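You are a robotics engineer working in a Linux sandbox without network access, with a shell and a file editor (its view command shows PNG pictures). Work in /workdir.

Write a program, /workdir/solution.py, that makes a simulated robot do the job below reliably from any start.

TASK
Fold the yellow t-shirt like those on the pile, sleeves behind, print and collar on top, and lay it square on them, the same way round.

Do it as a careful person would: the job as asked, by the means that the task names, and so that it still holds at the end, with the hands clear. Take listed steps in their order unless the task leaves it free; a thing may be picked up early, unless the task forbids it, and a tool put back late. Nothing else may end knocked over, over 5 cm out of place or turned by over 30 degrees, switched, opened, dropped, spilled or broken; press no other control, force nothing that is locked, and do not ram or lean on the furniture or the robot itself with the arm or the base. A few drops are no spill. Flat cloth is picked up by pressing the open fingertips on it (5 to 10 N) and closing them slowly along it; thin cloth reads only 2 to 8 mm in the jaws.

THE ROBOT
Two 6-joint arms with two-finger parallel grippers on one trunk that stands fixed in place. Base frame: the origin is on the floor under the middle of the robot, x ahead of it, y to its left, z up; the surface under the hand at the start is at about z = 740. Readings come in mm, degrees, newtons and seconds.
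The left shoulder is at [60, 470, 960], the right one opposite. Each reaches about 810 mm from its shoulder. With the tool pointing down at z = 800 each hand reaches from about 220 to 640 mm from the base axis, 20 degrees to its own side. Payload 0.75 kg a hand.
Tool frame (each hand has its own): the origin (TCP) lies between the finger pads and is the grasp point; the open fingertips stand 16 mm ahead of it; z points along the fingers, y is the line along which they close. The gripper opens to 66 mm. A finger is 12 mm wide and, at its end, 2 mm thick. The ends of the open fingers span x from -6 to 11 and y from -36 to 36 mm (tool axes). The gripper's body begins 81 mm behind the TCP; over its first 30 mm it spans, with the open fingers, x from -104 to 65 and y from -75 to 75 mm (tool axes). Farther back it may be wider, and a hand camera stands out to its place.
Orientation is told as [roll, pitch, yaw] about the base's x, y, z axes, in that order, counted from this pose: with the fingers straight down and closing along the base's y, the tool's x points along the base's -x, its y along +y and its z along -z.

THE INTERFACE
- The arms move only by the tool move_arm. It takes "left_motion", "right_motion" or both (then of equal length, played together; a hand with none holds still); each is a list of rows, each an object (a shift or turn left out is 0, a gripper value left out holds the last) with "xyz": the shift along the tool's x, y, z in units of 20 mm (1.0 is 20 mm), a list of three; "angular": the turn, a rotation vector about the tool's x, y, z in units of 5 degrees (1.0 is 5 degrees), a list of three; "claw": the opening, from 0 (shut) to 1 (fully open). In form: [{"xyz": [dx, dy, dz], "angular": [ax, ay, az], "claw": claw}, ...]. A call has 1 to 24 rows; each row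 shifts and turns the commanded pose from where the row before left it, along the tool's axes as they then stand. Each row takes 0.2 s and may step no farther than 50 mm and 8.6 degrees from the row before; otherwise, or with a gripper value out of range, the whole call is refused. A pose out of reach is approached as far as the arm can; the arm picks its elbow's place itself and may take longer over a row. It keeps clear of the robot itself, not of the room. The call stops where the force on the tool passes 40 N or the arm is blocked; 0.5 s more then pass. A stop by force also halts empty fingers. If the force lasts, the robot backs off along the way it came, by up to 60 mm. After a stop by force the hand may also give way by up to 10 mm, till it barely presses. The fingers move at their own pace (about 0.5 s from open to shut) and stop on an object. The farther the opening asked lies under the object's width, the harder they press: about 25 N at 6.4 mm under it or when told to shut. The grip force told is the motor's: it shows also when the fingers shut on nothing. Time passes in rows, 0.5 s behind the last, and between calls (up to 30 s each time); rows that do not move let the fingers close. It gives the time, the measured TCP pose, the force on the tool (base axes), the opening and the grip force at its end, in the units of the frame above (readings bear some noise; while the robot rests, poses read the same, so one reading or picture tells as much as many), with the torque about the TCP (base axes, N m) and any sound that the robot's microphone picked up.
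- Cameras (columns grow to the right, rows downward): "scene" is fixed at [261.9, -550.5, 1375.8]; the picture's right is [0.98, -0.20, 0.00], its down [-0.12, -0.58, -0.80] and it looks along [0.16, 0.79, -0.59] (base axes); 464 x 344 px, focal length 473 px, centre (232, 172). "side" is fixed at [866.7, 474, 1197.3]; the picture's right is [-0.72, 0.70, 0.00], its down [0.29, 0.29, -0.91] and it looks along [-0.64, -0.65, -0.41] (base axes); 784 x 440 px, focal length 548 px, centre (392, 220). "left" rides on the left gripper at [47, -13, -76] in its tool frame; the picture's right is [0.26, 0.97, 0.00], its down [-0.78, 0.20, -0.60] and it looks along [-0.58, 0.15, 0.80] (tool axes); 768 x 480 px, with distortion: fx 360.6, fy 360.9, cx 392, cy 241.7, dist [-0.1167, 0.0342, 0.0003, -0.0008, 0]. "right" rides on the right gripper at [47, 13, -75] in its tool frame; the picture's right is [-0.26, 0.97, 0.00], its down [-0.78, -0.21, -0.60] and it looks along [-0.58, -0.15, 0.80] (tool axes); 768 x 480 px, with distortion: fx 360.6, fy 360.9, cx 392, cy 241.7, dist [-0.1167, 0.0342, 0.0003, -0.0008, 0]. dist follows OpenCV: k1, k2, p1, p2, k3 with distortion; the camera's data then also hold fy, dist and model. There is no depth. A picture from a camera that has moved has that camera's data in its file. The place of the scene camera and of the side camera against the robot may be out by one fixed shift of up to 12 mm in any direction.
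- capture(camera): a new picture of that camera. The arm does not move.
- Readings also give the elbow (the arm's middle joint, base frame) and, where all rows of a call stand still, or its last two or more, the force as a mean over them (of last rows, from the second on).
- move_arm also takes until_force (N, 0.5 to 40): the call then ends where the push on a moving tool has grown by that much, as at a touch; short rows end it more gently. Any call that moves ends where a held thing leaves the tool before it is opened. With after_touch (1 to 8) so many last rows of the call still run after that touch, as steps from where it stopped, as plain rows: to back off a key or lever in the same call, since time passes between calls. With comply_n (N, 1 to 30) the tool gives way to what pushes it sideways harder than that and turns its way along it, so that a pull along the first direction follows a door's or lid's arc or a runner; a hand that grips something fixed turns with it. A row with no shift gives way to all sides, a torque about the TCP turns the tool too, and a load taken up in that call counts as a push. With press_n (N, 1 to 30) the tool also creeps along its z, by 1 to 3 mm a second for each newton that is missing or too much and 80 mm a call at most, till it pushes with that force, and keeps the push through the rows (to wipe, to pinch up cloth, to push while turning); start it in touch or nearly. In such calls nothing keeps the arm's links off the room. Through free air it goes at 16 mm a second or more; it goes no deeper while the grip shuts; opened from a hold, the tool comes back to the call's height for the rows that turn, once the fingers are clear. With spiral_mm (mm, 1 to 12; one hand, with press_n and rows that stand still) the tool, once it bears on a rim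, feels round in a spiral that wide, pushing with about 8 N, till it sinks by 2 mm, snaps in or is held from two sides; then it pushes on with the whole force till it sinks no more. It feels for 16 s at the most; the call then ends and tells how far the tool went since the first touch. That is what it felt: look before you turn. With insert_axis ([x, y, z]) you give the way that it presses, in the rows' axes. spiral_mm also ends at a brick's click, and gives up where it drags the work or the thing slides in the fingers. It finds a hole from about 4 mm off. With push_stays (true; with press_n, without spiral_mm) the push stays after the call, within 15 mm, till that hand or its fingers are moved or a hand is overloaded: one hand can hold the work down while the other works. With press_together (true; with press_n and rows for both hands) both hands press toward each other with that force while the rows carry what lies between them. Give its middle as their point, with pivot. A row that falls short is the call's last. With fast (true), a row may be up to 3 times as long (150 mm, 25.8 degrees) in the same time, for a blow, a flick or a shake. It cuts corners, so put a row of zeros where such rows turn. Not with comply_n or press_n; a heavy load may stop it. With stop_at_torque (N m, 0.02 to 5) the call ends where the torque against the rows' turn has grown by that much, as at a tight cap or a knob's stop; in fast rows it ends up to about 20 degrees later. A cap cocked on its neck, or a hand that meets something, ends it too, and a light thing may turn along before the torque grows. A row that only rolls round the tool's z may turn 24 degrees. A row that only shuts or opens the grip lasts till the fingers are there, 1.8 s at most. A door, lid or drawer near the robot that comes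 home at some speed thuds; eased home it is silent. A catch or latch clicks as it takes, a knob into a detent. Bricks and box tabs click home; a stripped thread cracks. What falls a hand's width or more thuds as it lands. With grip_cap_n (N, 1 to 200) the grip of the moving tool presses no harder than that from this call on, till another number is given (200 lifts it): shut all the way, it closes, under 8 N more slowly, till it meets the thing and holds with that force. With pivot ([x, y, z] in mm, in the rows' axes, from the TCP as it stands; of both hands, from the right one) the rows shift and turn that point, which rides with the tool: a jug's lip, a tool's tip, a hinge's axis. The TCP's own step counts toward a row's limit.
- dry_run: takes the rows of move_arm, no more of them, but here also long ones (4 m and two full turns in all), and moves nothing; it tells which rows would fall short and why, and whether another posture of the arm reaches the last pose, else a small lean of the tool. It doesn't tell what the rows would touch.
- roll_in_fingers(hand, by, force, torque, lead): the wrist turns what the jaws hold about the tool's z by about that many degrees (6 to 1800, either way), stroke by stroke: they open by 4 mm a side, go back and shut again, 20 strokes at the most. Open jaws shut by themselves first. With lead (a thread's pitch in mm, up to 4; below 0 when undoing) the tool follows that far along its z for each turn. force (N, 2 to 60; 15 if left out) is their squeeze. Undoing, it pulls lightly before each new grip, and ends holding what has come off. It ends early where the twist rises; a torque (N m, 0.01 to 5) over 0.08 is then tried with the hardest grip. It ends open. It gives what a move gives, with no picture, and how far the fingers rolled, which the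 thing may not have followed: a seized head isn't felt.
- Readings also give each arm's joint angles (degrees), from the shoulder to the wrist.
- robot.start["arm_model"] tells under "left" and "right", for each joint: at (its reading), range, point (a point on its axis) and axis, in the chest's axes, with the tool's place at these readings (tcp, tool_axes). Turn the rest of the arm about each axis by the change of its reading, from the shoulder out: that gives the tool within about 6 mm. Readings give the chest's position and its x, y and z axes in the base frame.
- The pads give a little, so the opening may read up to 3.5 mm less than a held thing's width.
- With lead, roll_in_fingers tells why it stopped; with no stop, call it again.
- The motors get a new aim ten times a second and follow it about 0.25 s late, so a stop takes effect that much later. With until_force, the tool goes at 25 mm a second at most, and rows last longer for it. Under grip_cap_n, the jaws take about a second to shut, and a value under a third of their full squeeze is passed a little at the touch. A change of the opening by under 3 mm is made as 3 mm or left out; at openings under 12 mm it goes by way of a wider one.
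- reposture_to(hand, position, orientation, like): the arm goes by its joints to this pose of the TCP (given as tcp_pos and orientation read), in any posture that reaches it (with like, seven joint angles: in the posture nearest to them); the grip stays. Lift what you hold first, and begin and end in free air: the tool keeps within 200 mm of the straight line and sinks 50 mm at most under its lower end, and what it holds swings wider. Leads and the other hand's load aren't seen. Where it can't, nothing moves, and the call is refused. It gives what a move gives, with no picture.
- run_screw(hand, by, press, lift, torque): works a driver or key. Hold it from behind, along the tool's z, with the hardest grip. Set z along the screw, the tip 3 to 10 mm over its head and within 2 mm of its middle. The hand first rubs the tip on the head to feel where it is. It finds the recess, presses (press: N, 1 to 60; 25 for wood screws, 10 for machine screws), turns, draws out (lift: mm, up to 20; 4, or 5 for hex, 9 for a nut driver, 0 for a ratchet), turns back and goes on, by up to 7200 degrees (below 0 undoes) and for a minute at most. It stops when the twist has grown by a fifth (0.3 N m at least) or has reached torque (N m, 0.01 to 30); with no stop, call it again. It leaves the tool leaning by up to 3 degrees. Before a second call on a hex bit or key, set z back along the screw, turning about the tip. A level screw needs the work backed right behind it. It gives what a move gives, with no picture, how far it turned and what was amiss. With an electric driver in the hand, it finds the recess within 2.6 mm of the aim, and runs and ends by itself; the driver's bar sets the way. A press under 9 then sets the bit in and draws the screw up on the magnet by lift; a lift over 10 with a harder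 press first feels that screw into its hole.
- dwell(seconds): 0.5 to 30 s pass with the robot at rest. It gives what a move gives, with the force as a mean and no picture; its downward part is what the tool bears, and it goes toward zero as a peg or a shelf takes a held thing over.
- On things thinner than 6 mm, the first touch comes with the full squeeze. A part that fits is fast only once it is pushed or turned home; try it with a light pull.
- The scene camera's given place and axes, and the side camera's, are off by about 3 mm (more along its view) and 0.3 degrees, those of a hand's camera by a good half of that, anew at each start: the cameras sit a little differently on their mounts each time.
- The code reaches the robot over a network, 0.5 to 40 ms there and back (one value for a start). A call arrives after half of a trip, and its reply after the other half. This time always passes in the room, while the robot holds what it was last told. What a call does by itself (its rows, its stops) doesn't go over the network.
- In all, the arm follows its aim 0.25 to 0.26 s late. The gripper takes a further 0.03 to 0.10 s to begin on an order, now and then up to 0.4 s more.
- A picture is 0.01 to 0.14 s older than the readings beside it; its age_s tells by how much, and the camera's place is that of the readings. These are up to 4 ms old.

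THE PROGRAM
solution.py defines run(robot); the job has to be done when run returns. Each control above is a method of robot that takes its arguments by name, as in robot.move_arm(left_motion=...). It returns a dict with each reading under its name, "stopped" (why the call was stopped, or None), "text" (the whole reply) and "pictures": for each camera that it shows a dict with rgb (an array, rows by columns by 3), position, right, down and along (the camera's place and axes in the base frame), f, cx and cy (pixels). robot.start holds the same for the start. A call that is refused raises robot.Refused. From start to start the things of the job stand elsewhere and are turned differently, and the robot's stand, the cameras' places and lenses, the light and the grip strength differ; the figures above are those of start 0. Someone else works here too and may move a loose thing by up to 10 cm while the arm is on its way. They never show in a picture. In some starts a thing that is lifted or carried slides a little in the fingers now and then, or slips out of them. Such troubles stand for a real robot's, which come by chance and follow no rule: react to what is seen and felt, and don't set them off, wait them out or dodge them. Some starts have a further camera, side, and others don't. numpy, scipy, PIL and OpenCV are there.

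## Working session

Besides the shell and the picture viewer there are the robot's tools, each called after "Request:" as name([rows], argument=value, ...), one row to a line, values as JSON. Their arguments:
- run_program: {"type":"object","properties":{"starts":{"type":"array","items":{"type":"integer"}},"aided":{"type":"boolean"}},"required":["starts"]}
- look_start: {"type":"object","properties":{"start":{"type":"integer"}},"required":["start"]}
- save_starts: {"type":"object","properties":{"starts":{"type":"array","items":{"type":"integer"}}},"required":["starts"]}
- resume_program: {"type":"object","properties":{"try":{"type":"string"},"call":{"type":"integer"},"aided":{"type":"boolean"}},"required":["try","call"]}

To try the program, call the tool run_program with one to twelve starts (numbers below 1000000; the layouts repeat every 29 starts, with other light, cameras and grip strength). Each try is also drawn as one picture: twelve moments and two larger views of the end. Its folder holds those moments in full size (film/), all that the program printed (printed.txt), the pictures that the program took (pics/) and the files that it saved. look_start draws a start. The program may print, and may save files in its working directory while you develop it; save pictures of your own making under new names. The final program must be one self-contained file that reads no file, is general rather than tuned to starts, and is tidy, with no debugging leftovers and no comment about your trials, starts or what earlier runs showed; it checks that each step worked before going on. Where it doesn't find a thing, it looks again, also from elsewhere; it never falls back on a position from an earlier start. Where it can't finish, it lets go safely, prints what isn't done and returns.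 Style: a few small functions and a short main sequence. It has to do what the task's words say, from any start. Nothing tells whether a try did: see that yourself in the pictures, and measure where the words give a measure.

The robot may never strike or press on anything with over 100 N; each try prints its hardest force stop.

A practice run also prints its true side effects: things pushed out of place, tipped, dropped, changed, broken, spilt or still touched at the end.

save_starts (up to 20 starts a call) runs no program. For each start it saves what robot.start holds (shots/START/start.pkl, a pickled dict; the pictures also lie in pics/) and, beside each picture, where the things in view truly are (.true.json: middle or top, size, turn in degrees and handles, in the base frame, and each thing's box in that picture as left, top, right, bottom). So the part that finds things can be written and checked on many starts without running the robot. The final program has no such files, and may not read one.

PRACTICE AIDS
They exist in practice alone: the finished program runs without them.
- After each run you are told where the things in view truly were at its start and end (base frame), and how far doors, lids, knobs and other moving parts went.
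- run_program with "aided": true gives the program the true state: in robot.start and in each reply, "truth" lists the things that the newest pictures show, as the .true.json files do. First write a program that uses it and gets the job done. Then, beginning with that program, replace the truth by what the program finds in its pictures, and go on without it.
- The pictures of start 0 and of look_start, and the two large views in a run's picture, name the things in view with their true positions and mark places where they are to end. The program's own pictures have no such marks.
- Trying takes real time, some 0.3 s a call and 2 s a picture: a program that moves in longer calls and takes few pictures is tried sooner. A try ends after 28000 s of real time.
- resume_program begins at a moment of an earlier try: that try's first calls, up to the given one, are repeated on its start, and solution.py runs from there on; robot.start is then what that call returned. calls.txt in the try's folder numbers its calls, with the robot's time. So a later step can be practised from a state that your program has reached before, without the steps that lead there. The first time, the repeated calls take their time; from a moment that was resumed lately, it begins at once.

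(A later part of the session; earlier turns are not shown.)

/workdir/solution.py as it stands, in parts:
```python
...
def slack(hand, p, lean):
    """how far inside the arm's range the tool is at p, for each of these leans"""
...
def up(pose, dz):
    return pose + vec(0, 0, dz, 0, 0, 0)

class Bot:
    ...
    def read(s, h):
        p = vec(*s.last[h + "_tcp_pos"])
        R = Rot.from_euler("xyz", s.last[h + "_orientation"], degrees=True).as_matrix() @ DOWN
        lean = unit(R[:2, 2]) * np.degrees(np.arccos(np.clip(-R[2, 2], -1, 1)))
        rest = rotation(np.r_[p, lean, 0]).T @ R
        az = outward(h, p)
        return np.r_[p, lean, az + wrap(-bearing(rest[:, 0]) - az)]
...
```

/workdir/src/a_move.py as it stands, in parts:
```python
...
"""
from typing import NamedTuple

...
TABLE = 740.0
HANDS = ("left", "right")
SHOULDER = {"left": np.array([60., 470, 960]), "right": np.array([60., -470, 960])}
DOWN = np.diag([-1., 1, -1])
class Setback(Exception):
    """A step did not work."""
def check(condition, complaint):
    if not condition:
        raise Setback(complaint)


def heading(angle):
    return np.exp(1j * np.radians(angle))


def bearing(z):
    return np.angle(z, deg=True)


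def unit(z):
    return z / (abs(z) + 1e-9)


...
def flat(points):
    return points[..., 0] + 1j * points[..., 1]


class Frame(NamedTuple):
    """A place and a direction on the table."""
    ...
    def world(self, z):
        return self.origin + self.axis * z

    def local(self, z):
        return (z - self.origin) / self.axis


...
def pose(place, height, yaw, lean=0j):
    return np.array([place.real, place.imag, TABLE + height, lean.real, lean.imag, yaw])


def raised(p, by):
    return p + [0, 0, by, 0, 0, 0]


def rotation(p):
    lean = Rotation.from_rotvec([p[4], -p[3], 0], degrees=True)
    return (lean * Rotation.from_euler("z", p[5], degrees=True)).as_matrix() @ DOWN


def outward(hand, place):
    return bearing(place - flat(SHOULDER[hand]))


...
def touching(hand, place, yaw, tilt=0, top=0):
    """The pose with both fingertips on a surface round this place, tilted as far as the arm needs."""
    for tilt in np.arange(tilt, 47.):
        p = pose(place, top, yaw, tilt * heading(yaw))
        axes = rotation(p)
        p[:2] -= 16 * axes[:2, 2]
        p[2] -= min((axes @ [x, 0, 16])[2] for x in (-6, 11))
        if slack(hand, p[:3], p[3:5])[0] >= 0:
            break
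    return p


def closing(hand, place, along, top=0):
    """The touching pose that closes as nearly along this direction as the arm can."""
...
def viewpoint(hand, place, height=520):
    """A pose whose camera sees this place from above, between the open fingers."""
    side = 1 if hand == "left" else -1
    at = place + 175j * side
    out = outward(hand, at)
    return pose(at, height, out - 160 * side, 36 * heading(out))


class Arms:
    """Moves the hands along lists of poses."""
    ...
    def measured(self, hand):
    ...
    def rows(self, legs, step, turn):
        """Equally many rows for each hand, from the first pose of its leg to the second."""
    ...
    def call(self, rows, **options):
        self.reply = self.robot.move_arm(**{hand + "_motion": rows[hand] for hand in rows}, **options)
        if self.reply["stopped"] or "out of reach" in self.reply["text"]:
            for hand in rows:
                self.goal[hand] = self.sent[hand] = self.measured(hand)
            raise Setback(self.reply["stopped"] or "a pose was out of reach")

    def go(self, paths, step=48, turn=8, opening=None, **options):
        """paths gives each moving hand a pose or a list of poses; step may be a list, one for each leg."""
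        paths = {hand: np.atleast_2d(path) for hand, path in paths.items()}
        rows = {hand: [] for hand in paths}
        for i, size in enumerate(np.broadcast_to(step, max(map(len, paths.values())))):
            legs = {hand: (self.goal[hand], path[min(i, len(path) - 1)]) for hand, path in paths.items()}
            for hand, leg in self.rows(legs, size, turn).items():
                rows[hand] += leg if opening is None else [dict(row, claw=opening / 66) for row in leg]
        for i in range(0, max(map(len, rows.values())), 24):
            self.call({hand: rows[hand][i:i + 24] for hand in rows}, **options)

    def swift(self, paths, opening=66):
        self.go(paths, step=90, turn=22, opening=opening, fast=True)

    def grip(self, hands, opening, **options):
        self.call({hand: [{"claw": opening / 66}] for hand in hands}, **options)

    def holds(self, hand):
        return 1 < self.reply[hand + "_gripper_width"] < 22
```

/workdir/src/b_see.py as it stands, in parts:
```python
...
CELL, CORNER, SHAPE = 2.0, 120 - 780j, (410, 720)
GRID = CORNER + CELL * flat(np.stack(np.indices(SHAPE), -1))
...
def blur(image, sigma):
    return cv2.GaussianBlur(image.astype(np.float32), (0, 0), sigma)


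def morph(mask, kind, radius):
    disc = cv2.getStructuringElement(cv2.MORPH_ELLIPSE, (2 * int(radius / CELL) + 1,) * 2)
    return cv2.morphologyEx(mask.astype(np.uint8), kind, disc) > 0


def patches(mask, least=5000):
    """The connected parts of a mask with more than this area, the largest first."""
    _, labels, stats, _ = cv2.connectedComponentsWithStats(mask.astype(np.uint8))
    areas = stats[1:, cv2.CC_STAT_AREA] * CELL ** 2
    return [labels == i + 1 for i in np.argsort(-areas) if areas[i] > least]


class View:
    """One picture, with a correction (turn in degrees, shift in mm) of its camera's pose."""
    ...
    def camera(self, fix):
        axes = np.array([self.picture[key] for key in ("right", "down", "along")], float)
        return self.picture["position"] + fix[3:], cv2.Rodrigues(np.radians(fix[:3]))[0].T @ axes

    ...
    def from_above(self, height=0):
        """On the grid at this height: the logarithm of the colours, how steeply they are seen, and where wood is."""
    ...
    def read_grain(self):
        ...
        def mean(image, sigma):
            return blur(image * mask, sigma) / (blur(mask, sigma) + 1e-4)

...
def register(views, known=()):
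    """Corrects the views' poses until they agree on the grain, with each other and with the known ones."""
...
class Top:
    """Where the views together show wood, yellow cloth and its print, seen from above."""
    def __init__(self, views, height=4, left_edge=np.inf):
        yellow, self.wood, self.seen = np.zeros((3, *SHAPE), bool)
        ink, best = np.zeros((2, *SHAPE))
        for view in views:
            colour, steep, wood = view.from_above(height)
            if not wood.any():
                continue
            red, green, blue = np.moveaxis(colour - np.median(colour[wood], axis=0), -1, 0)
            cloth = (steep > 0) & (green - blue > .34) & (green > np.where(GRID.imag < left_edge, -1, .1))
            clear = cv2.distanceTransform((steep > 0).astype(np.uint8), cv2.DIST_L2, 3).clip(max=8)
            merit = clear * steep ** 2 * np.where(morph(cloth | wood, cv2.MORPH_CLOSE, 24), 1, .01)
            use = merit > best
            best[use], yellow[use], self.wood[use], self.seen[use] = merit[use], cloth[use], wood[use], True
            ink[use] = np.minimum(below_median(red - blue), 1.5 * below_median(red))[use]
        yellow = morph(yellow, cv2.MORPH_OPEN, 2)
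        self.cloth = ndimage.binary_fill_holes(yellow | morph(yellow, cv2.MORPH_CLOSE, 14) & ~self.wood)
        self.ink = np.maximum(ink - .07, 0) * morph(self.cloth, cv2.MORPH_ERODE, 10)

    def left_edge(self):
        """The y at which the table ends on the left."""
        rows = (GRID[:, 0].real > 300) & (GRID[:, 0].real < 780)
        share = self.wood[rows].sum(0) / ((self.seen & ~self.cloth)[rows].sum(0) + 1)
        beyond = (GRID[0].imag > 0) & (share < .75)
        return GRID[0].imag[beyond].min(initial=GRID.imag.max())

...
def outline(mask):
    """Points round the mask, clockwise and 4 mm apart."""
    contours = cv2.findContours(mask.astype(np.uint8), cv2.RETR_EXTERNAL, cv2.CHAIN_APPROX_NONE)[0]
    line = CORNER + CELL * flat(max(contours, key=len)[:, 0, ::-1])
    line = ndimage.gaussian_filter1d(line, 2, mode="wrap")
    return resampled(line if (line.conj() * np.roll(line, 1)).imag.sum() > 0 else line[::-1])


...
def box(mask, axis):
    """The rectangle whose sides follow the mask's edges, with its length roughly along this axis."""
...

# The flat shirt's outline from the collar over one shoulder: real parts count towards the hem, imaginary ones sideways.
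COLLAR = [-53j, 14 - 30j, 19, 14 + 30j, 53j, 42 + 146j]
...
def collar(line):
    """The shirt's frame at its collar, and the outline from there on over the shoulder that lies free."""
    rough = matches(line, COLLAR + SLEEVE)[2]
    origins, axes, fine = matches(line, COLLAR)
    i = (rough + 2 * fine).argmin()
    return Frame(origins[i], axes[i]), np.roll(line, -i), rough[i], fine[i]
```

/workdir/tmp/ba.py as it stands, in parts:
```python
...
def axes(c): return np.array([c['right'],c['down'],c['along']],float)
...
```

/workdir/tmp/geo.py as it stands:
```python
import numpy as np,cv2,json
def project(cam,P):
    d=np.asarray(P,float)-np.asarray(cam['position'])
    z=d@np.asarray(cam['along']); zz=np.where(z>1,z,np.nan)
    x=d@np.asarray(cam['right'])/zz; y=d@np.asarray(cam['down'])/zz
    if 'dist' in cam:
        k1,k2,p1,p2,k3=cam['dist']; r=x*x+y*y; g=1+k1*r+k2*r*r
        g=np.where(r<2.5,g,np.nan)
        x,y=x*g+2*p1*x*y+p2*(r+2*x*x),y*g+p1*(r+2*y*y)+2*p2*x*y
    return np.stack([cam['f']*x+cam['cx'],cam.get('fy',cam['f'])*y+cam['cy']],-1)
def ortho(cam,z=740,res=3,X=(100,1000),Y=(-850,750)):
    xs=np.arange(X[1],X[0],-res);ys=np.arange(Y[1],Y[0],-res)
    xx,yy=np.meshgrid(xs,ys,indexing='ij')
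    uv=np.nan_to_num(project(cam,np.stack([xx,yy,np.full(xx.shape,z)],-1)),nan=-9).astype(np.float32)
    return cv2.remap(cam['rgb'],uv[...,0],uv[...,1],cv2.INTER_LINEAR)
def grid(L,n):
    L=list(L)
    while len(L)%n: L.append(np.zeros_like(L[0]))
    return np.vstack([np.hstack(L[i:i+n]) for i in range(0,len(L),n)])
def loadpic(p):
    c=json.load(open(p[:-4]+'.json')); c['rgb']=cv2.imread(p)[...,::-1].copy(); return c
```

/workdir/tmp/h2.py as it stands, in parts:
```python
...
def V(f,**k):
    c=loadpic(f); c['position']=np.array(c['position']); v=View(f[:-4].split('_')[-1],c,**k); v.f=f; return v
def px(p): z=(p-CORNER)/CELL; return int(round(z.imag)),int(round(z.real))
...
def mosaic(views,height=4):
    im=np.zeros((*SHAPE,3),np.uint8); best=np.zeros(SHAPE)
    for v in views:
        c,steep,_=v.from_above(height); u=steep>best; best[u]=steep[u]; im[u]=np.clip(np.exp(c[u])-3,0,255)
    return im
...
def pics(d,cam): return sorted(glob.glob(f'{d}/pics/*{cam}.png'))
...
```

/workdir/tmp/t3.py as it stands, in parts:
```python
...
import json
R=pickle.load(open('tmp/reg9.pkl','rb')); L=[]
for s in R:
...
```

```bash
cd /workdir; python3 - <<'E'
p='src/b_see.py'; s=open(p).read()
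s=s.replace('''            cloth = (steep > 0) & (green - blue > .34) & (green > np.where(GRID.imag < left_edge, -1, .1))
''','''            cloth = (steep > 0) & (green - blue > np.interp(green, (.35, .9), (.34, .12)))
            cloth &= np.where(GRID.imag < left_edge, green > -1, (green > .1) & (green - blue > .34))
''')
s=s.replace('''    return Frame(origins[i], axes[i]), np.roll(line, -i), rough[i], fine[i]
''','''    return Frame(origins[i], axes[i]), rough[i] < 16 and fine[i] < 7.5
''').replace('''"""The shirt's frame at its collar, and the outline from there on over the shoulder that lies free."""''','''"""The shirt's frame at its collar, and whether the collar, a shoulder and its sleeve show clearly."""''')
s+='''
def farthest(line, direction):
    return line[(line / direction).real.argmax()]


class Eyes:
    """Looks at the table with the hands' cameras and the scene camera."""

    def __init__(self, robot, arms):
        self.robot, self.arms = robot, arms
        pictures = robot.start["pictures"]
        fixed = [View(name, pictures[name]) for name in ("scene", "side") if name in pictures]
        self.views = self.pictures(left=440 + 200j, right=440 - 340j)
        self.known = fixed + self.views
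        register(self.known)
        for view in self.known:
            view.read_grain()
        self.views.append(fixed[0])
        self.left_edge = Top(self.views).left_edge()
        self.pile = None

    def pictures(self, **places):
        self.arms.swift({hand: viewpoint(hand, place) for hand, place in places.items()})
        return [View(hand, self.robot.capture(camera=hand)["pictures"][hand]) for hand in places]

    def look(self, scene=True, **places):
        self.views = self.pictures(**places)
        register(self.views, self.known)
        if scene:
            self.views.append(View("scene", self.robot.capture(camera="scene")["pictures"]["scene"], self.known[0].fix))

    def top(self, height=4):
        return Top(self.views, height, self.left_edge)

    def find_pile(self):
        """Notes the rectangle of the pile, with its axis towards the collars; tells whether it showed clearly."""
        top = self.top(PILE_HEIGHT - 9)
        masks = [mask for mask in patches(morph(top.cloth, cv2.MORPH_OPEN, 12), 20000) if GRID[mask].mean().imag < 0]
        if not masks:
            return False
        mask = min(masks, key=lambda mask: GRID[mask].mean().imag)
        logo = top.logo(mask)
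        found = box(mask, logo.axis if logo else 1)
        clear = bool(logo) and found.bulge < 15 and abs(found.length - LENGTH) < 25 and abs(found.width - WIDTH) < 20
        if clear or not self.pile:
            self.pile = found
        return clear

    def shirt(self, least=15000):
        """The mask of the shirt beside the pile, and how much of its print shows."""
        top, z = self.top(), self.pile.frame.local(GRID)
        beside = (abs(z.real) > LENGTH / 2 + 26) | (abs(z.imag) > WIDTH / 2 + 26)
        masks = patches(top.cloth & beside, least)
        check(masks, "the shirt is not in sight")
        return masks[0], (top.ink * masks[0]).sum() * CELL ** 2 > 280

'''
open(p,'w').write(s)
p='src/a_move.py'; s=open(p).read()
s=s.replace('''HANDS = ("left", "right")
''','''LENGTH, WIDTH, PILE_HEIGHT = 244, 215, 41
HANDS = ("left", "right")
''')
s=s.replace('''        p[:2] -= 16 * axes[:2, 2]
''','''        p[:2] -= (axes @ [5, 0, 16])[:2]
''')
s=s.replace('''        self.reply = self.robot.move_arm(**{hand + "_motion": rows[hand] for hand in rows}, **options)
        if self.reply["stopped"] or "out of reach" in self.reply["text"]:
            for hand in rows:
                self.goal[hand] = self.sent[hand] = self.measured(hand)
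            raise Setback(self.reply["stopped"] or "a pose was out of reach")
''','''        """Plays the rows; tells whether the arms could follow them all."""
        self.reply = self.robot.move_arm(**{hand + "_motion": rows[hand] for hand in rows}, **options)
        short = self.reply["stopped"] or "out of reach" in self.reply["text"]
        for hand in rows if short else ():
            self.goal[hand] = self.sent[hand] = self.measured(hand)
        check(not self.reply["stopped"], self.reply["stopped"])
        return not short
''')
s=s.replace('''            self.call({hand: rows[hand][i:i + 24] for hand in rows}, **options)
''','''            if not self.call({hand: rows[hand][i:i + 24] for hand in rows}, **options):
                if max(np.linalg.norm((path[-1] - self.goal[hand])[:3]) for hand, path in paths.items()) > 30:
                    check(max(map(len, paths.values())) > 1, "a pose is out of reach")
                    self.go({hand: path[-1] for hand, path in paths.items()}, np.max(step), turn, opening, **options)
                return
''')
s=s.replace('''        return 1 < self.reply[hand + "_gripper_width"] < 22
''','''        return self.reply[hand + "_gripper_width"] > 1 and self.reply[hand + "_gripper_force"] > 5
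''')
open(p,'w').write(s)
E
cat > src/c_job.py <<'E'

# ---------------------------------------------------------------- handling cloth

def set_down(arms, poses, opening, press):
    """Brings the open fingertips down to these touching poses and past them, allowing for the arms' lag."""
    arms.swift({hand: raised(p, 90) for hand, p in poses.items()}, opening)
    arms.go({hand: raised(p, 28) for hand, p in poses.items()}, step=32)
    lag = {hand: np.r_[(arms.sent[hand] - arms.measured(hand))[:3].clip(-12, 12), 0, 0, 0] for hand in poses}
    arms.go({hand: raised(p + lag[hand], -press) for hand, p in poses.items()}, step=16)


class Bite(NamedTuple):
    """Where the jaws are centred, the direction in which they close, and the way farther into the cloth."""
    place: complex
    along: complex
    inward: complex


def take(arms, bites, opening, top=0):
    """Pinches the cloth with each hand; one that comes up empty tries again farther in."""
    poses, empty = {}, list(bites)
    for attempt in range(3):
        for hand in empty:
            place, along, inward = bites[hand]
            poses[hand] = closing(hand, place + 8 * attempt * inward, along, top)
        set_down(arms, {hand: poses[hand] for hand in empty}, opening, 3 + 2 * attempt)
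        arms.grip(empty, 0, grip_cap_n=25)
        empty = [hand for hand in bites if not arms.holds(hand)]
        if not empty:
            return poses
    raise Setback("the fingers found no hold on the cloth")


def carry(arms, paths, step=48):
    arms.go(paths, step)
    check(all(map(arms.holds, paths)), "the cloth slipped out of the fingers")


def let_go(arms, hands, opening=28, back=15):
    """Opens the fingers, draws them out of the cloth and lifts them."""
    arms.grip(hands, opening)
    clear = {hand: arms.sent[hand] - np.r_[back * rotation(arms.sent[hand])[:, 2], 0, 0, 0] for hand in hands}
    arms.go({hand: [raised(p, 12), raised(p, 85)] for hand, p in clear.items()}, step=[25, 40])


def lay(arms, ends, yaws, drop, starts):
    """Lifts the shirt by both hands, sets its lower edge down far off and draws it flat towards the robot."""
    lift, draw = {}, {}
    for hand, end, yaw, x in zip(HANDS, ends, yaws, starts):
        now, far = arms.goal[hand], complex(x, end.imag)
        lift[hand] = [pose(flat(now), max(160, now[2] - TABLE), now[5]),
                      pose((flat(now) + far) / 2 - 40, drop + 20, yaw, 10), pose(far, drop + 45, yaw, 20)]
        draw[hand] = [pose(far, drop + 15, yaw, 20), pose(end + 60, 85, yaw, 30), pose(end, 24, yaw, 30)]
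    carry(arms, lift)
    carry(arms, draw)


def nudge(arms, hand, place, shift, turn, top=0):
    """Slides and turns the folded shirt with the open fingertips pressed on its middle."""
    yaw = outward(hand, place + shift / 2) - turn / 2
    path = [touching(hand, place + k * shift, yaw + k * turn, top=top) for k in (0, 1)]
    tilt = max(abs(flat(p[3:])) for p in path)
    path = [touching(hand, place + k * shift, yaw + k * turn, tilt, top) for k in np.linspace(0, 1, 4)]
    set_down(arms, {hand: path[0]}, 66, 0)
    lag = arms.goal[hand] - path[0]
    arms.go({hand: [p + lag for p in path[1:]]}, step=20, turn=6)
    arms.go({hand: raised(arms.goal[hand], 80)})


def put_down(arms):
    """After a setback: lays whatever the hands still hold on the free part of the table."""
    holders = [hand for hand in HANDS if arms.holds(hand)]
    for hand in reversed(HANDS):
        with suppress(Setback):
            if hand in holders[:1]:
                side = 1 if hand == "left" else -1
                yaw, now = outward(hand, 420 + 100j), arms.goal[hand]
                arms.go({hand: [pose(flat(now), max(200, now[2] - TABLE), now[5]), pose(430 + 100j, 450, yaw),
                                pose(400 + 100j + 110j * side, 70, yaw)]})
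        with suppress(Setback):
            let_go(arms, [hand], 50)
            arms.swift({hand: viewpoint(hand, SURVEY[hand])})


# ---------------------------------------------------------------- the job

SURVEY = {"left": 450 + 275j, "right": 430 - 25j}
FOLD, NEAR_X = 112, 312


def hem_place(eyes, wanted):
    """The y nearest to the wanted one at which the hem stays clear of the pile."""
    corners = eyes.pile.frame.world(np.array([1 + 1j, 1 - 1j, -1 + 1j, -1 - 1j]) * LENGTH / 2)
    return max(wanted, corners.imag.max() + 35)


def loose_end(mask):
    """A bite on the free sleeve's tip, or else on the corner that sticks out to the right."""
    line, middle = outline(mask), GRID[mask].mean()
    frame, clear = collar(line)
    line = line[abs(line - flat(SHOULDER["left"])) < 720]
    check(len(line), "the shirt is out of reach")
    if clear and mask.sum() * CELL ** 2 > 90000:
        out = frame.axis * heading(105)
    else:
        end = line[(.6 * abs(line - middle) + .4 * (middle - line).imag).argmax()]
        line = line[abs(line - end) < 75]
        out = unit(line.mean() - middle) * heading(-25)
    return Bite(farthest(line, out) - 23 * out, 1j * out, -out)


def shoulder_bite(frame):
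    if VAR["shoulder"] == "u":
        return Bite(frame.world(28 + 1j * FOLD), frame.axis, frame.axis)
    return Bite(frame.world(50 + 1j * FOLD), 1j * frame.axis, frame.axis)


def spread(arms, eyes):
    """Hangs the shirt from a loose end and lays it out between that and its lowest corner, which stays held."""
    take(arms, {"left": loose_end(eyes.shirt()[0])}, 52)
    arms.swift({"right": viewpoint("right", SURVEY["right"] - 50j)})
    carry(arms, {"left": [pose(400 + 100j, 260, -47), pose(400 + 30j, 630, -52, 70 * heading(-52))]})
    carry(arms, {"left": [pose(400 + 70j, 450, -50, 60 * heading(-50)), pose(400 + 260j, 340, -32, 40 * heading(-32))]})
    eyes.look(scene=False, right=SURVEY["right"] - 50j)
    cloth = GRID[eyes.shirt(1500)[0]]
    end = cloth.imag.min()
    check(end < 170, "the shirt's lowest corner is not on the table")
    take(arms, {"right": Bite(cloth[abs(cloth.imag - end - 20) < 8].mean(), 1, 1j)}, 52)
    y, span = hem_place(eyes, -170), min(555, 540 - end)
    lay(arms, (300 + 1j * (y + span), 300 + 1j * y), (-90, 90), 300, (660, 660))
    let_go(arms, ["left"], 66)


def lay_out(arms, eyes):
    """Lays the shirt flat with its collar to the left; tells whether its front is up."""
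    for _ in range(3):
        spread(arms, eyes)
        eyes.look(left=450 + 225j)
        mask, printed = eyes.shirt()
        frame, clear = collar(outline(mask))
        if clear and abs(bearing(frame.axis * heading(120))) < 50:
            yaw = take(arms, {"left": shoulder_bite(frame)}, 40)["left"][5] - bearing(frame.axis) - 90
            y = hem_place(eyes, -70 if printed else -130)
            lay(arms, (NEAR_X + 1j * (y + 420), NEAR_X - 20 + 1j * y), (yaw, 90), 400, (780, 690))
            let_go(arms, HANDS)
            return not printed
        let_go(arms, ["right"])
        eyes.look(**SURVEY)
    raise Setback("the collar did not come to lie open")


def near_edge(line, frame):
    """The frame at the collar that runs along the near edge, that edge's distance from it, and its waviness."""
    z = frame.local(line)
    edge = z[(z.real > 70) & (z.real < 410) & (z.imag < z.imag.min() + 110)]
    fit = np.polyfit(edge.real, edge.imag, 1)
    return Frame(frame.origin, frame.axis * heading(np.degrees(fit[0]))), -fit[1], np.ptp(edge.imag - np.polyval(fit, edge.real))


def fold_near_side(arms, eyes, front_up):
    """Turns the shirt over by its far fold line until it lies on its front with the near side folded in."""
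    for _ in range(4):
        eyes.look(**SURVEY)
        mask, printed = eyes.shirt()
        line, front_up = outline(mask), front_up or printed
        frame, clear = collar(line)
        check(clear, "the collar does not show")
        along, half, waviness = near_edge(line, frame)
        corner = farthest(line, along.axis * heading(35))
        z = along.local(corner)
        note("flat", front_up, np.round(frame.origin), bearing(frame.axis), bearing(along.axis), half, waviness, np.round(z))
        if not front_up and 88 < half < 130 and waviness < 30 and 430 < z.real < 510 and 245 < half + z.imag < 325:
            return line, along, half
        check(z.real > 380, "the hem does not lie open")
        hem = np.roll(line, -abs(line - corner).argmin())[:26]
        inward = -1j * unit(hem[-1] - hem[5])
        bites = {"left": shoulder_bite(frame), "right": Bite(hem[15] + 3 * inward, inward, inward)}
        poses = take(arms, bites, 40)
        yaws = poses["left"][5] - bearing(frame.axis) - 90, poses["right"][5] - bearing(-inward) - 90
        y = hem_place(eyes, -70 if front_up else -130) + 15
        lay(arms, (NEAR_X + 1j * (y + 418), NEAR_X + 1j * y), yaws, 365, (790, 690))
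        let_go(arms, HANDS)
        front_up = not front_up
    raise Setback("the near side did not fold straight")


def fold_far_side(arms, eyes, line, frame, half):
    """Carries the far sleeve and the far corner of the hem over onto the back."""
    fold = 2 * np.clip(half, 103, 113) - half
    outs = {"left": frame.axis * heading(105), "right": frame.axis * heading(45)}
    corners = {hand: farthest(line, out) for hand, out in outs.items()}
    poses = take(arms, {hand: Bite(corners[hand] - 8 * out, out, -out) for hand, out in outs.items()}, 40)
    paths = {}
    for hand, height, yaw in ("left", VAR["high"], -90), ("right", 28, 90):
        z = frame.local(corners[hand] - 22 * outs[hand])
        radius = z.imag - fold
        reach = np.sqrt(max(radius ** 2 - (height - 11) ** 2, 0)) if hand == "left" else radius + 12
        paths[hand] = [pose(frame.world(complex(z.real, fold + (radius - reach + (radius + reach) * np.cos(k * np.pi)) / 2)),
                            26 + k * (height - 26) + .6 * radius * np.sin(k * np.pi),
                            poses[hand][5] + k * (yaw - poses[hand][5]), 45j * k * frame.axis) for k in np.linspace(.2, 1, 5)]
    carry(arms, paths)
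    let_go(arms, HANDS, 34, 25)


def fold_hem(arms, eyes):
    """Draws the strip in by its hem and drops the hem on the shoulders."""
    eyes.look(**SURVEY)
    mask = eyes.shirt()[0]
    frame, length, width, bulge = strip = box(mask, 1j)
    note("strip", np.round(frame.origin), bearing(frame.axis), strip[1:])
    check(420 < length < 510 and 170 < width < 250 and bulge < 45, "the sides are not folded square")
    z = frame.local(outline(mask))
    sides = z.imag[abs(z.real + length / 2 - 25) < 15]
    axis, inward = frame.axis, frame.axis * heading(0)
    poses = take(arms, {"left": Bite(frame.world(complex(13 - length / 2, sides.min() + 13)), 1j * axis, axis * heading(45)),
                        "right": Bite(frame.world(complex(13 - length / 2, sides.max() - 13)), 1j * axis, axis * heading(-45))}, 44)
    lift, drop = {}, {}
    for hand, side, sag, tilts in ("left", -1, 20, (42, 42, 42, 50, 55, 55)), ("right", 1, 0, (25, 10, 15, 35, 40, 40)):
        start = frame.world(complex(25 - length / 2, frame.local(flat(poses[hand])).imag + 4 * side))
        way = [pose(start + ahead * axis, height + sag * (height > 200), bearing(side * axis), tilt * side * axis)
               for (ahead, height), tilt in zip(((0, 150), (0, 295), (16, 210), (106, 150), (196, 90), (211, 160)), tilts)]
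        lift[hand], drop[hand] = way[:5], way[5]
    carry(arms, {hand: way[:2] for hand, way in lift.items()}, 35)
    carry(arms, {hand: way[2:] for hand, way in lift.items()}, 35)
    arms.grip(HANDS, 40)
    arms.go(drop, step=25)


def folded(eyes, axis):
    """The rectangle of the folded shirt on the table, and its mask."""
    mask = eyes.shirt()[0]
    found = box(mask, axis)
    note("bundle", np.round(found.frame.origin), bearing(found.frame.axis), found[1:])
    check(abs(found.length - LENGTH) < 50 and abs(found.width - WIDTH) < 45 and found.bulge < 45,
          "the shirt is not folded to the pile's size")
    return found, mask


def turn_over(arms, eyes):
    """Takes the folded shirt by its fold and rolls it over its collar end onto its back."""
    eyes.look(left=430 + 130j)
    frame, length, *_ = folded(eyes, 1j)[0]
    fold = frame.world(-length / 2)
    yaw = take(arms, {"left": Bite(fold + 10 * frame.axis, frame.axis, frame.axis)}, 46)["left"][5]
    way = (-10, 70, 0), (-60, 150, 0), (20, 170, 10), (130, 170, 20), (215, 150, 25), (285, 90, 30), (335, 40, 30)
    carry(arms, {"left": [pose(fold + ahead * frame.axis, height, yaw, -lean * frame.axis) for ahead, height, lean in way]}, 35)
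    let_go(arms, ["left"], 33, 30)
    return Frame(fold + 220 * frame.axis, -frame.axis)


def bring_beside_pile(arms, eyes, frame):
    """Turns and slides the folded shirt until it lies beside the pile, the same way round."""
    for attempt in range(6):
        places = {"left": frame.origin} if frame.origin.imag > -60 else {}
        eyes.look(right=(eyes.pile.frame.origin if places else (eyes.pile.frame.origin + frame.origin) / 2), **places)
        eyes.find_pile()
        found, mask = folded(eyes, frame.axis)
        frame, logo = found.frame, eyes.top(10).logo(mask)
        check(logo, "the print is not on top")
        pile = eyes.pile.frame
        shift, turn = pile.world(275j) - frame.origin, bearing(pile.axis / frame.axis)
        note("stage", np.round(pile.origin), bearing(pile.axis), eyes.pile[1:], np.round(shift), turn, np.round(frame.local(logo.origin)), bearing(logo.axis / frame.axis))
        if abs(shift) < 22 and abs(turn) < 6:
            return found, logo
        hand = min(HANDS, key=lambda hand: abs(frame.origin + .3 * shift - flat(SHOULDER[hand])))
        if abs(frame.origin - flat(SHOULDER[hand])) > 650:
            hand = "left"
        steps = np.linspace(0, shift * 1.03, 40)
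        shift = steps[abs(frame.origin + steps - flat(SHOULDER[hand])) < max(635, abs(frame.origin - flat(SHOULDER[hand])) + 25)][-1]
        nudge(arms, hand, frame.origin, shift, turn + 4 * np.sign(turn))
        frame = Frame(frame.origin + shift, pile.axis)
    raise Setback("the shirt did not come to lie beside the pile")


def draw_onto_pile(arms, eyes, shirt):
    """Takes the folded shirt by the side that faces the pile and draws it up onto it."""
    pile, across = eyes.pile.frame, 1j * shirt.frame.axis
    yaw = take(arms, {"right": Bite(shirt.frame.world(1j * (10 - shirt.width / 2)), across, across)}, 50)["right"][5]
    way = (150, 90), (120, 140), (60, 150), (-20, 130), (8 - shirt.width / 2, 75)
    carry(arms, {"right": [pose(pile.world(1j * side), height, yaw) for side, height in way]}, 35)
    let_go(arms, ["right"], 33, 30)


def square_up(arms, eyes, shirt, logo):
    """Finds the shirt on the pile by its print, and nudges it until it lies square."""
    pile = eyes.pile.frame
    for attempt in range(4):
        eyes.look(right=pile.origin)
        seen = eyes.top(PILE_HEIGHT + 10).logo(abs(GRID - pile.origin) < 170)
        check(seen, "the print does not show on the pile")
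        frame = Frame(seen.world(logo.local(shirt.frame.origin)), seen.axis * shirt.frame.axis / logo.axis)
        shift, turn = pile.origin - frame.origin, bearing(pile.axis / frame.axis)
        note("on pile", np.round(-shift / pile.axis), -turn)
        if abs(shift) < 8 and abs(turn) < 4 or attempt == 3:
            break
        check(abs(shift) < 50 and abs(turn) < 25, "the shirt lies askew on the pile")
        nudge(arms, "right", frame.origin, shift + 5 * unit(shift), turn + 2 * np.sign(turn), PILE_HEIGHT)
    check(abs(shift) < 18 and abs(turn) < 7, "the shirt lies askew on the pile")


def locate_pile(eyes):
    for place in 440 - 340j, 480 - 460j, 440 - 240j:
        if eyes.find_pile():
            return
        eyes.look(left=440 + 200j, right=eyes.pile.frame.origin if eyes.pile and place.imag == -340 else place)
    check(eyes.find_pile() or eyes.pile, "the pile is not in sight")


def run(robot):
    arms = Arms(robot)
    eyes = Eyes(robot, arms)
    for attempt in range(VAR["attempts"]):
        try:
            if attempt:
                eyes.look(**SURVEY)
            else:
                locate_pile(eyes)
            front_up = lay_out(arms, eyes)
            fold_far_side(arms, eyes, *fold_near_side(arms, eyes, front_up))
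            fold_hem(arms, eyes)
            shirt, logo = bring_beside_pile(arms, eyes, turn_over(arms, eyes))
            draw_onto_pile(arms, eyes, shirt)
            square_up(arms, eyes, shirt, logo)
            print("The shirt lies folded on the pile.")
            return
        except Setback as setback:
            print("Setback:", setback)
            put_down(arms)
    print("Not done: the shirt is not folded on the pile.")
E
sed -i 's/^from typing import NamedTuple/from contextlib import suppress\nfrom typing import NamedTuple/' src/a_move.py
cat > src/dbg.py <<'E'


# ================================================================ development only
import time as _time, traceback as _tb
np.set_printoptions(suppress=True, precision=1, linewidth=200)
_LOG = open("log.txt", "w")
VAR = dict(attempts=1, shoulder="u", high=55)
_S = dict(t=0, n=0, k=0)
def _f(a):
    if isinstance(a, (float, np.floating)): return f"{a:.1f}"
    if isinstance(a, tuple): return "(" + " ".join(map(_f, a)) + ")"
    return str(a)
def note(*a):
    print(f"{_S['t']:.0f}s #{_S['n']}", *map(_f, a), file=_LOG, flush=True)
class _Robot:
    def __init__(s, r): s.r, s.start, s.Refused = r, r.start, r.Refused
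    def move_arm(s, **k):
        L = s.r.move_arm(**k); _S['t'] = L['t']; _S['n'] += 1
        extra = [l for l in L['text'].split('\n') if ':' not in l[:32] and 'joints allow' not in l]
        if L['stopped'] or extra: note("!!", L['stopped'], extra)
        return L
    def capture(s, camera):
        L = s.r.capture(camera=camera); _S['t'] = L['t']; _S['n'] += 1
        for t in L.get('truth') or []:
            if 'own_corners' in t: _S['truth'] = t
            elif 'size' in t and t['centre'][2] > 760: _S['pile'] = t
        return L
_call = Arms.call
def _logged(s, rows, **o):
    ok = _call(s, rows, **o)
    for h in rows:
        note("  .", h, len(rows[h]), s.sent[h].round(), "err", (s.measured(h) - s.sent[h])[:3].round(), "F", np.round(s.reply[h + "_force"]), "w", s.reply[h + "_gripper_width"])
    return ok
Arms.call = _logged
def _save(eyes):
    im = np.zeros((*SHAPE, 3), np.uint8); best = np.zeros(SHAPE)
    for v in eyes.views:
        c, steep, _ = v.from_above(6); u = steep > best; best[u] = steep[u]; im[u] = np.clip(np.exp(c[u]) - 3, 0, 255)
    _S['k'] += 1
    cv2.imwrite(f"top{_S['k']:02d}_{_S.get('step')}.png", im[..., ::-1])
    t = _S.pop('truth', None)
    note("LOOK", _S['k'], _S.get('step'), "fix", [v.fix.round(2).tolist() for v in eyes.views])
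    if t: note("  truth", {k: v for k, v in t.items() if k not in ("name", "box")}, _S.pop('pile', {}).get('centre'))
_look = Eyes.look
def _looked(s, *a, **k):
    _look(s, *a, **k); _save(s)
Eyes.look = _looked
def _wrap(name):
    f = globals()[name]
    def g(*a, **k):
        old = _S.get('step'); _S['step'] = name; note("STEP", name)
        if name == 'locate_pile': _save(a[0]); note('left edge', a[0].left_edge)
        try: return f(*a, **k)
        except Setback as e: note("SETBACK", name, e); raise
        finally: _S['step'] = old
    globals()[name] = g
for _n in "locate_pile spread lay_out fold_near_side fold_far_side fold_hem turn_over bring_beside_pile draw_onto_pile square_up put_down".split(): _wrap(_n)
_run = run
def run(robot):
    key = round(robot.start['left_tcp_pos'][0] + 1000 * robot.start['left_tcp_pos'][1])
    VAR.update(_VARIANTS.get(key, {})); note("VAR", VAR)
    try: _run(_Robot(robot))
    except Exception: note("CRASH", _tb.format_exc()); print(_tb.format_exc())
    note("END")
E
cat > tmp/build.py <<'E'
# build.py [final] | build.py "start:dict" ...
import sys,pickle
src=''.join(open(f'/workdir/src/{f}.py').read() for f in ('a_move','b_see','c_job'))
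if sys.argv[1:]!=['final']:
    V={}
    for a in sys.argv[1:]:
        ss,d=a.split(':',1)
        for s in ss.split(','):
            p=pickle.load(open(f'/workdir/shots/{s}/start.pkl','rb'))['left_tcp_pos']; V[round(p[0]+1000*p[1])]=eval(f'dict({d})')
    src+=open('/workdir/src/dbg.py').read()+f'_VARIANTS = {V!r}\n'
open('/workdir/solution.py','w').write(src)
E
python3 tmp/build.py; python3 -c "
import os; os.chdir('/workdir/tmp'); exec(open('/workdir/solution.py').read()); print('ok')"
```

```text
ok
```

```bash
cd /workdir; cat > tmp/mkcut.py <<'E'
import sys; sys.path.insert(0,'/workdir/tmp')
from h2 import *
R=pickle.load(open('tmp/reg9.pkl','rb')); C={}
def cut(vs,pick,h=4):
    top=Top(vs,h,520); m=pick(patches(top.cloth)); im=mosaic(vs,h); return im,m
for s in (24,14,10,6):
    for k in range(5):
        vs=[V(f,fix=x) for f,x in R[s][k]]
        C[s,k]=cut(vs,lambda P:[p for p in P if GRID[p].mean().imag>-100][0])
vs=[V(f,fix=x) for f,x in R[24][0]]
C['pile']=cut(vs,lambda P:[p for p in P if GRID[p].mean().imag<-100][0],38)
for v in vs: v.read_grain()
w=[V(pics('runs/025_start24',c)[-1]) for c in ('left','right')]; register(w,vs)
C['down']=cut(w,lambda P:[p for p in P if GRID[p].mean().imag>-100][0]); print(box(C['down'][1],1j))
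pickle.dump(C,open('tmp/cuts.pkl','wb'))
E
python3 tmp/mkcut.py
cat > tmp/fake2.py <<'E'
import sys,pickle,numpy as np,os,cv2
os.makedirs('/workdir/tmp/f',exist_ok=True); os.chdir('/workdir/tmp/f'); sys.path.insert(0,'/workdir')
from scipy.spatial.transform import Rotation as Rot
import solution as S
C=pickle.load(open('../cuts.pkl','rb')); ST=int(sys.argv[1]); PILE=S.Frame(complex(sys.argv[2]),S.heading(float(sys.argv[3])))
P0=S.Frame(435-327j,S.heading(13))
CAM={'left':([47,-13,-76],[.26,.97,0],[-.78,.2,-.6],[-.58,.15,.8]),'right':([47,13,-75],[-.26,.97,0],[-.78,-.21,-.6],[-.58,-.15,.8])}
rng=np.random.default_rng(0); n=lambda s:(lambda a:a/a.std())(S.blur(rng.normal(size=S.SHAPE),s))
WOOD=np.dstack([125+5*n(2),98+0*n(2),95+4*n(2)])*(1+.06*n(3))[...,None]
WOOD[(S.GRID.imag>480)|(S.GRID.real<200)]=(120,120,130)
def layer(cut,src=None,dst=None):
    im=np.dstack([cut[0],cut[1]*255]).astype(np.float32)
    if src:
        z=(src.world(dst.local(S.GRID))-S.CORNER)/S.CELL; im=cv2.remap(im,z.imag.astype(np.float32),z.real.astype(np.float32),1)
    return im
state=dict(bundle=S.Frame(410+225j,S.heading(-85)),n=0)
nd=S.nudge
def nudge(arms,hand,place,shift,turn,top=0):
    nd(arms,hand,place,shift,turn,top); b=state['bundle']; state['bundle']=S.Frame(b.origin+.95*shift,b.axis*S.heading(turn-4*np.sign(turn)))
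S.nudge=nudge
def world():
    st=S._S.get('step'); L=[(0,np.dstack([WOOD,np.full(S.SHAPE,255)]).astype(np.float32)),(38,layer(C['pile'],P0,PILE))]
    if st in(None,'locate_pile'): L.append((4,layer(C[ST,0])))
    elif st=='spread': L.append((4,layer((np.zeros((*S.SHAPE,3))+(200,160,70),abs(S.GRID.real-420)<(S.GRID.imag-0).clip(max=100)*.4))))
    elif st=='lay_out': L.append((4,layer(C[ST,1])))
    elif st=='fold_near_side': L.append((4,layer(C[ST,2 if R.grips<5 else 3])))
    elif st=='fold_hem': L.append((4,layer(C[ST,4])))
    elif st=='turn_over': L.append((4,layer(C['down'])))
    elif st=='bring_beside_pile': L.append((6,layer(C['pile'],P0,state['bundle'])))
    elif st=='square_up':
        if not state['n']: state.update(n=1,bundle=S.Frame(PILE.world(6+12j),PILE.axis*S.heading(6)))
        L.append((50,layer(C['pile'],P0,state['bundle'])))
    return L
def render(p):
    h,w=p['rgb'].shape[:2]; uv=np.stack(np.meshgrid(np.arange(w),np.arange(h)),-1).astype(np.float32)
    K=np.array([[p['f'],0,p['cx']],[0,p.get('fy',p['f']),p['cy']],[0,0,1.]])
    u=cv2.undistortPoints(uv.reshape(-1,1,2),K,np.array(p.get('dist',[0]*5),float)).reshape(h,w,2)
    d=u[...,:1]*p['right']+u[...,1:]*p['down']+p['along']; out=np.zeros((h,w,3))+110
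    for z,im in world():
        q=(S.flat(np.array(p['position']))+S.flat(d)*(740+z-p['position'][2])/np.minimum(d[...,2],-.01)-S.CORNER)/S.CELL
        r=cv2.remap(im,q.imag.astype(np.float32),q.real.astype(np.float32),1); a=r[...,3:]/255; out=out*(1-a)+r[...,:3]*a
    return dict(p,rgb=out.clip(0,255).astype(np.uint8))
class R:
    Refused=RuntimeError; grips=0
    def __init__(s):
        s.start=pickle.load(open(f'/workdir/shots/{ST}/start.pkl','rb')); s.t=0; s.w={h:66 for h in S.HANDS}
        s.p={h:np.array(s.start[h+'_tcp_pos'],float) for h in S.HANDS}
        s.R={h:Rot.from_euler('xyz',s.start[h+'_orientation'],degrees=True).as_matrix()@S.DOWN for h in S.HANDS}
        s.start['pictures']={k:render(v) for k,v in s.start['pictures'].items()}
    def rep(s):
        d=dict(t=round(s.t,1),stopped=None,text='')
        for h in S.HANDS:
            d.update({h+'_tcp_pos':list(s.p[h]),h+'_orientation':list(Rot.from_matrix(s.R[h]@S.DOWN).as_euler('xyz',degrees=True)),h+'_force':0,h+'_gripper_width':s.w[h] or 4,h+'_gripper_force':0 if s.w[h] else 25})
        return d
    def move_arm(s,fast=False,**k):
        if 'grip_cap_n' in k: R.grips+=1; s.t+=1
        N=[len(k[h+'_motion']) for h in S.HANDS if h+'_motion' in k]; assert len(set(N))==1 and N[0]<=24
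        for i in range(N[0]):
            for h in S.HANDS:
                if h+'_motion' not in k: continue
                r=k[h+'_motion'][i]; x=np.array(r.get('xyz',[0,0,0]))*20;a=np.array(r.get('angular',[0,0,0]))*5
                assert np.linalg.norm(x)<=(150 if fast else 50) and np.linalg.norm(a)<=(25.8 if fast else 8.6),(x,a)
                s.p[h]=s.p[h]+s.R[h]@x; s.R[h]=s.R[h]@Rot.from_rotvec(a,degrees=True).as_matrix()
                if 'claw' in r: assert 0<=r['claw']<=1; s.w[h]=r['claw']*66
                q=S.Arms.measured(type('B',(),{'reply':s.rep()}),h); sl=S.slack(h,q[:3],q[3:5])[0]
                B=s.p[h]+np.array([[x,y,z] for x in(-104,65) for y in(-75,75) for z in(-81,-111)])@s.R[h].T
                if sl<-4 or abs(q[5]-S.outward(h,S.flat(q)))>170 or ((B[:,0]<178)&(B[:,2]<860)).any() or B[:,2].min()<735: S.note('  !! path',h,q,sl,B.min(0))
            a,b=[s.p[h]+np.outer([0,-95,-200],s.R[h][:,2]) for h in S.HANDS]
            if np.linalg.norm(a[1:,None]-b[1:],axis=2).min()<175: S.note('  !! close',a[0],b[0],np.linalg.norm(a[1:,None]-b[1:],axis=2).min())
        s.t+=.5+.2*N[0]
        return s.rep()
    def capture(s,camera):
        p=s.start['pictures'][camera]
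        if camera in CAM:
            o,r,d,a=[s.R[camera]@np.array(x,float) for x in CAM[camera]]; U,_,W=np.linalg.svd([r,d,a]); r,d,a=U@W; p=dict(p,position=s.p[camera]+o,right=r,down=d,along=a)
        return dict(s.rep(),pictures={camera:render(p)})
S.run(R())
E
python3 tmp/fake2.py 24 432-327j 15; grep -v "LOOK" tmp/f/log.txt | sed 's/ err .*//' | cut -c1-150
```

```text
Box(frame=Frame(origin=np.complex128(417.37979569106597+121.42253500102085j), axis=np.complex128(0.037917301879380576+0.999280880542697j)), length=223.45451581574133, width=226.22719112759052, bulge=np.float64(29.861930455142016))
Setback: the shirt's lowest corner is not on the table
Not done: the shirt is not folded on the pile.
0s #0 VAR {'attempts': 1, 'shoulder': 'u', 'high': 55}
2s #1 !! None ['']
2s #1   . left 9 [ 440.  375. 1260.   35.   -9. -174.]
2s #1   . right 9 [ 440. -515. 1260.   36.   -4.  153.]
2s #3 STEP locate_pile
2s #3 left edge 480.0
2s #3 STEP lay_out
2s #3 STEP spread
4s #4 !! None ['']
4s #4   . left 5 [ 453.  202.  846.    0.    0. -111.]
5s #5 !! None ['']
5s #5   . left 2 [ 453.  202.  784.    0.    0. -111.]
6s #6 !! None ['']
6s #6   . left 2 [ 453.  202.  753.    0.    0. -111.]
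7s #7 !! None ['']
7s #7   . left 1 [ 453.  202.  753.    0.    0. -111.]
8s #8 !! None ['']
8s #8   . right 3 [ 430. -250. 1260.   31.   18.  191.]
12s #9 !! None ['']
12s #9   . left 18 [ 400.   30. 1370.   45.  -57.  -52.]
15s #10 !! None ['']
15s #10   . left 9 [ 400.  260. 1080.   34.  -21.  -32.]
16s #11 !! None ['']
16s #11   . right 1 [ 430. -250. 1260.   31.   18.  191.]
16s #12 SETBACK spread the shirt's lowest corner is not on the table
16s #12 SETBACK lay_out the shirt's lowest corner is not on the table
16s #12 STEP put_down
16s #13 !! None ['']
16s #13   . right 1 [ 430. -250. 1260.   31.   18.  191.]
18s #14 !! None ['']
18s #14   . right 5 [ 422. -255. 1357.   42.   25.  191.]
19s #15 !! None ['']
19s #15   . right 2 [ 430. -200. 1260.   29.   21.  196.]
24s #16 !! None ['']
24s #16   . left 22 [400. 210. 810.   0.   0. -46.]
24s #17 !! None ['']
24s #17   . left 1 [400. 210. 810.   0.   0. -46.]
26s #18 !! None ['']
26s #18   . left 4 [400. 210. 910.   0.   0. -46.]
27s #19 !! None ['']
27s #19   . left 6 [ 450.  450. 1260.   36.   -2. -163.]
27s #19 END
```

```bash
cd /workdir; grep LOOK tmp/f/log.txt; ls tmp/f; python3 -c "
import cv2,glob,numpy as np
cv2.imwrite('tmp/a.png',np.hstack([cv2.imread(f)[::-1,::-1] for f in sorted(glob.glob('tmp/f/top*'))]))"
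```

```text
2s #3 LOOK 1 locate_pile fix [[0.05, 0.05, 0.06, -0.4, 0.17, 0.24], [-0.0, 0.05, 0.04, 0.26, 0.35, -0.25], [0.01, -0.01, 0.01, 0.05, -0.24, -0.31]]
16s #12 LOOK 2 spread fix [[-0.01, 0.08, 0.05, 0.14, 0.72, 0.46]]
log.txt
top01_locate_pile.png
top02_spread.png
```

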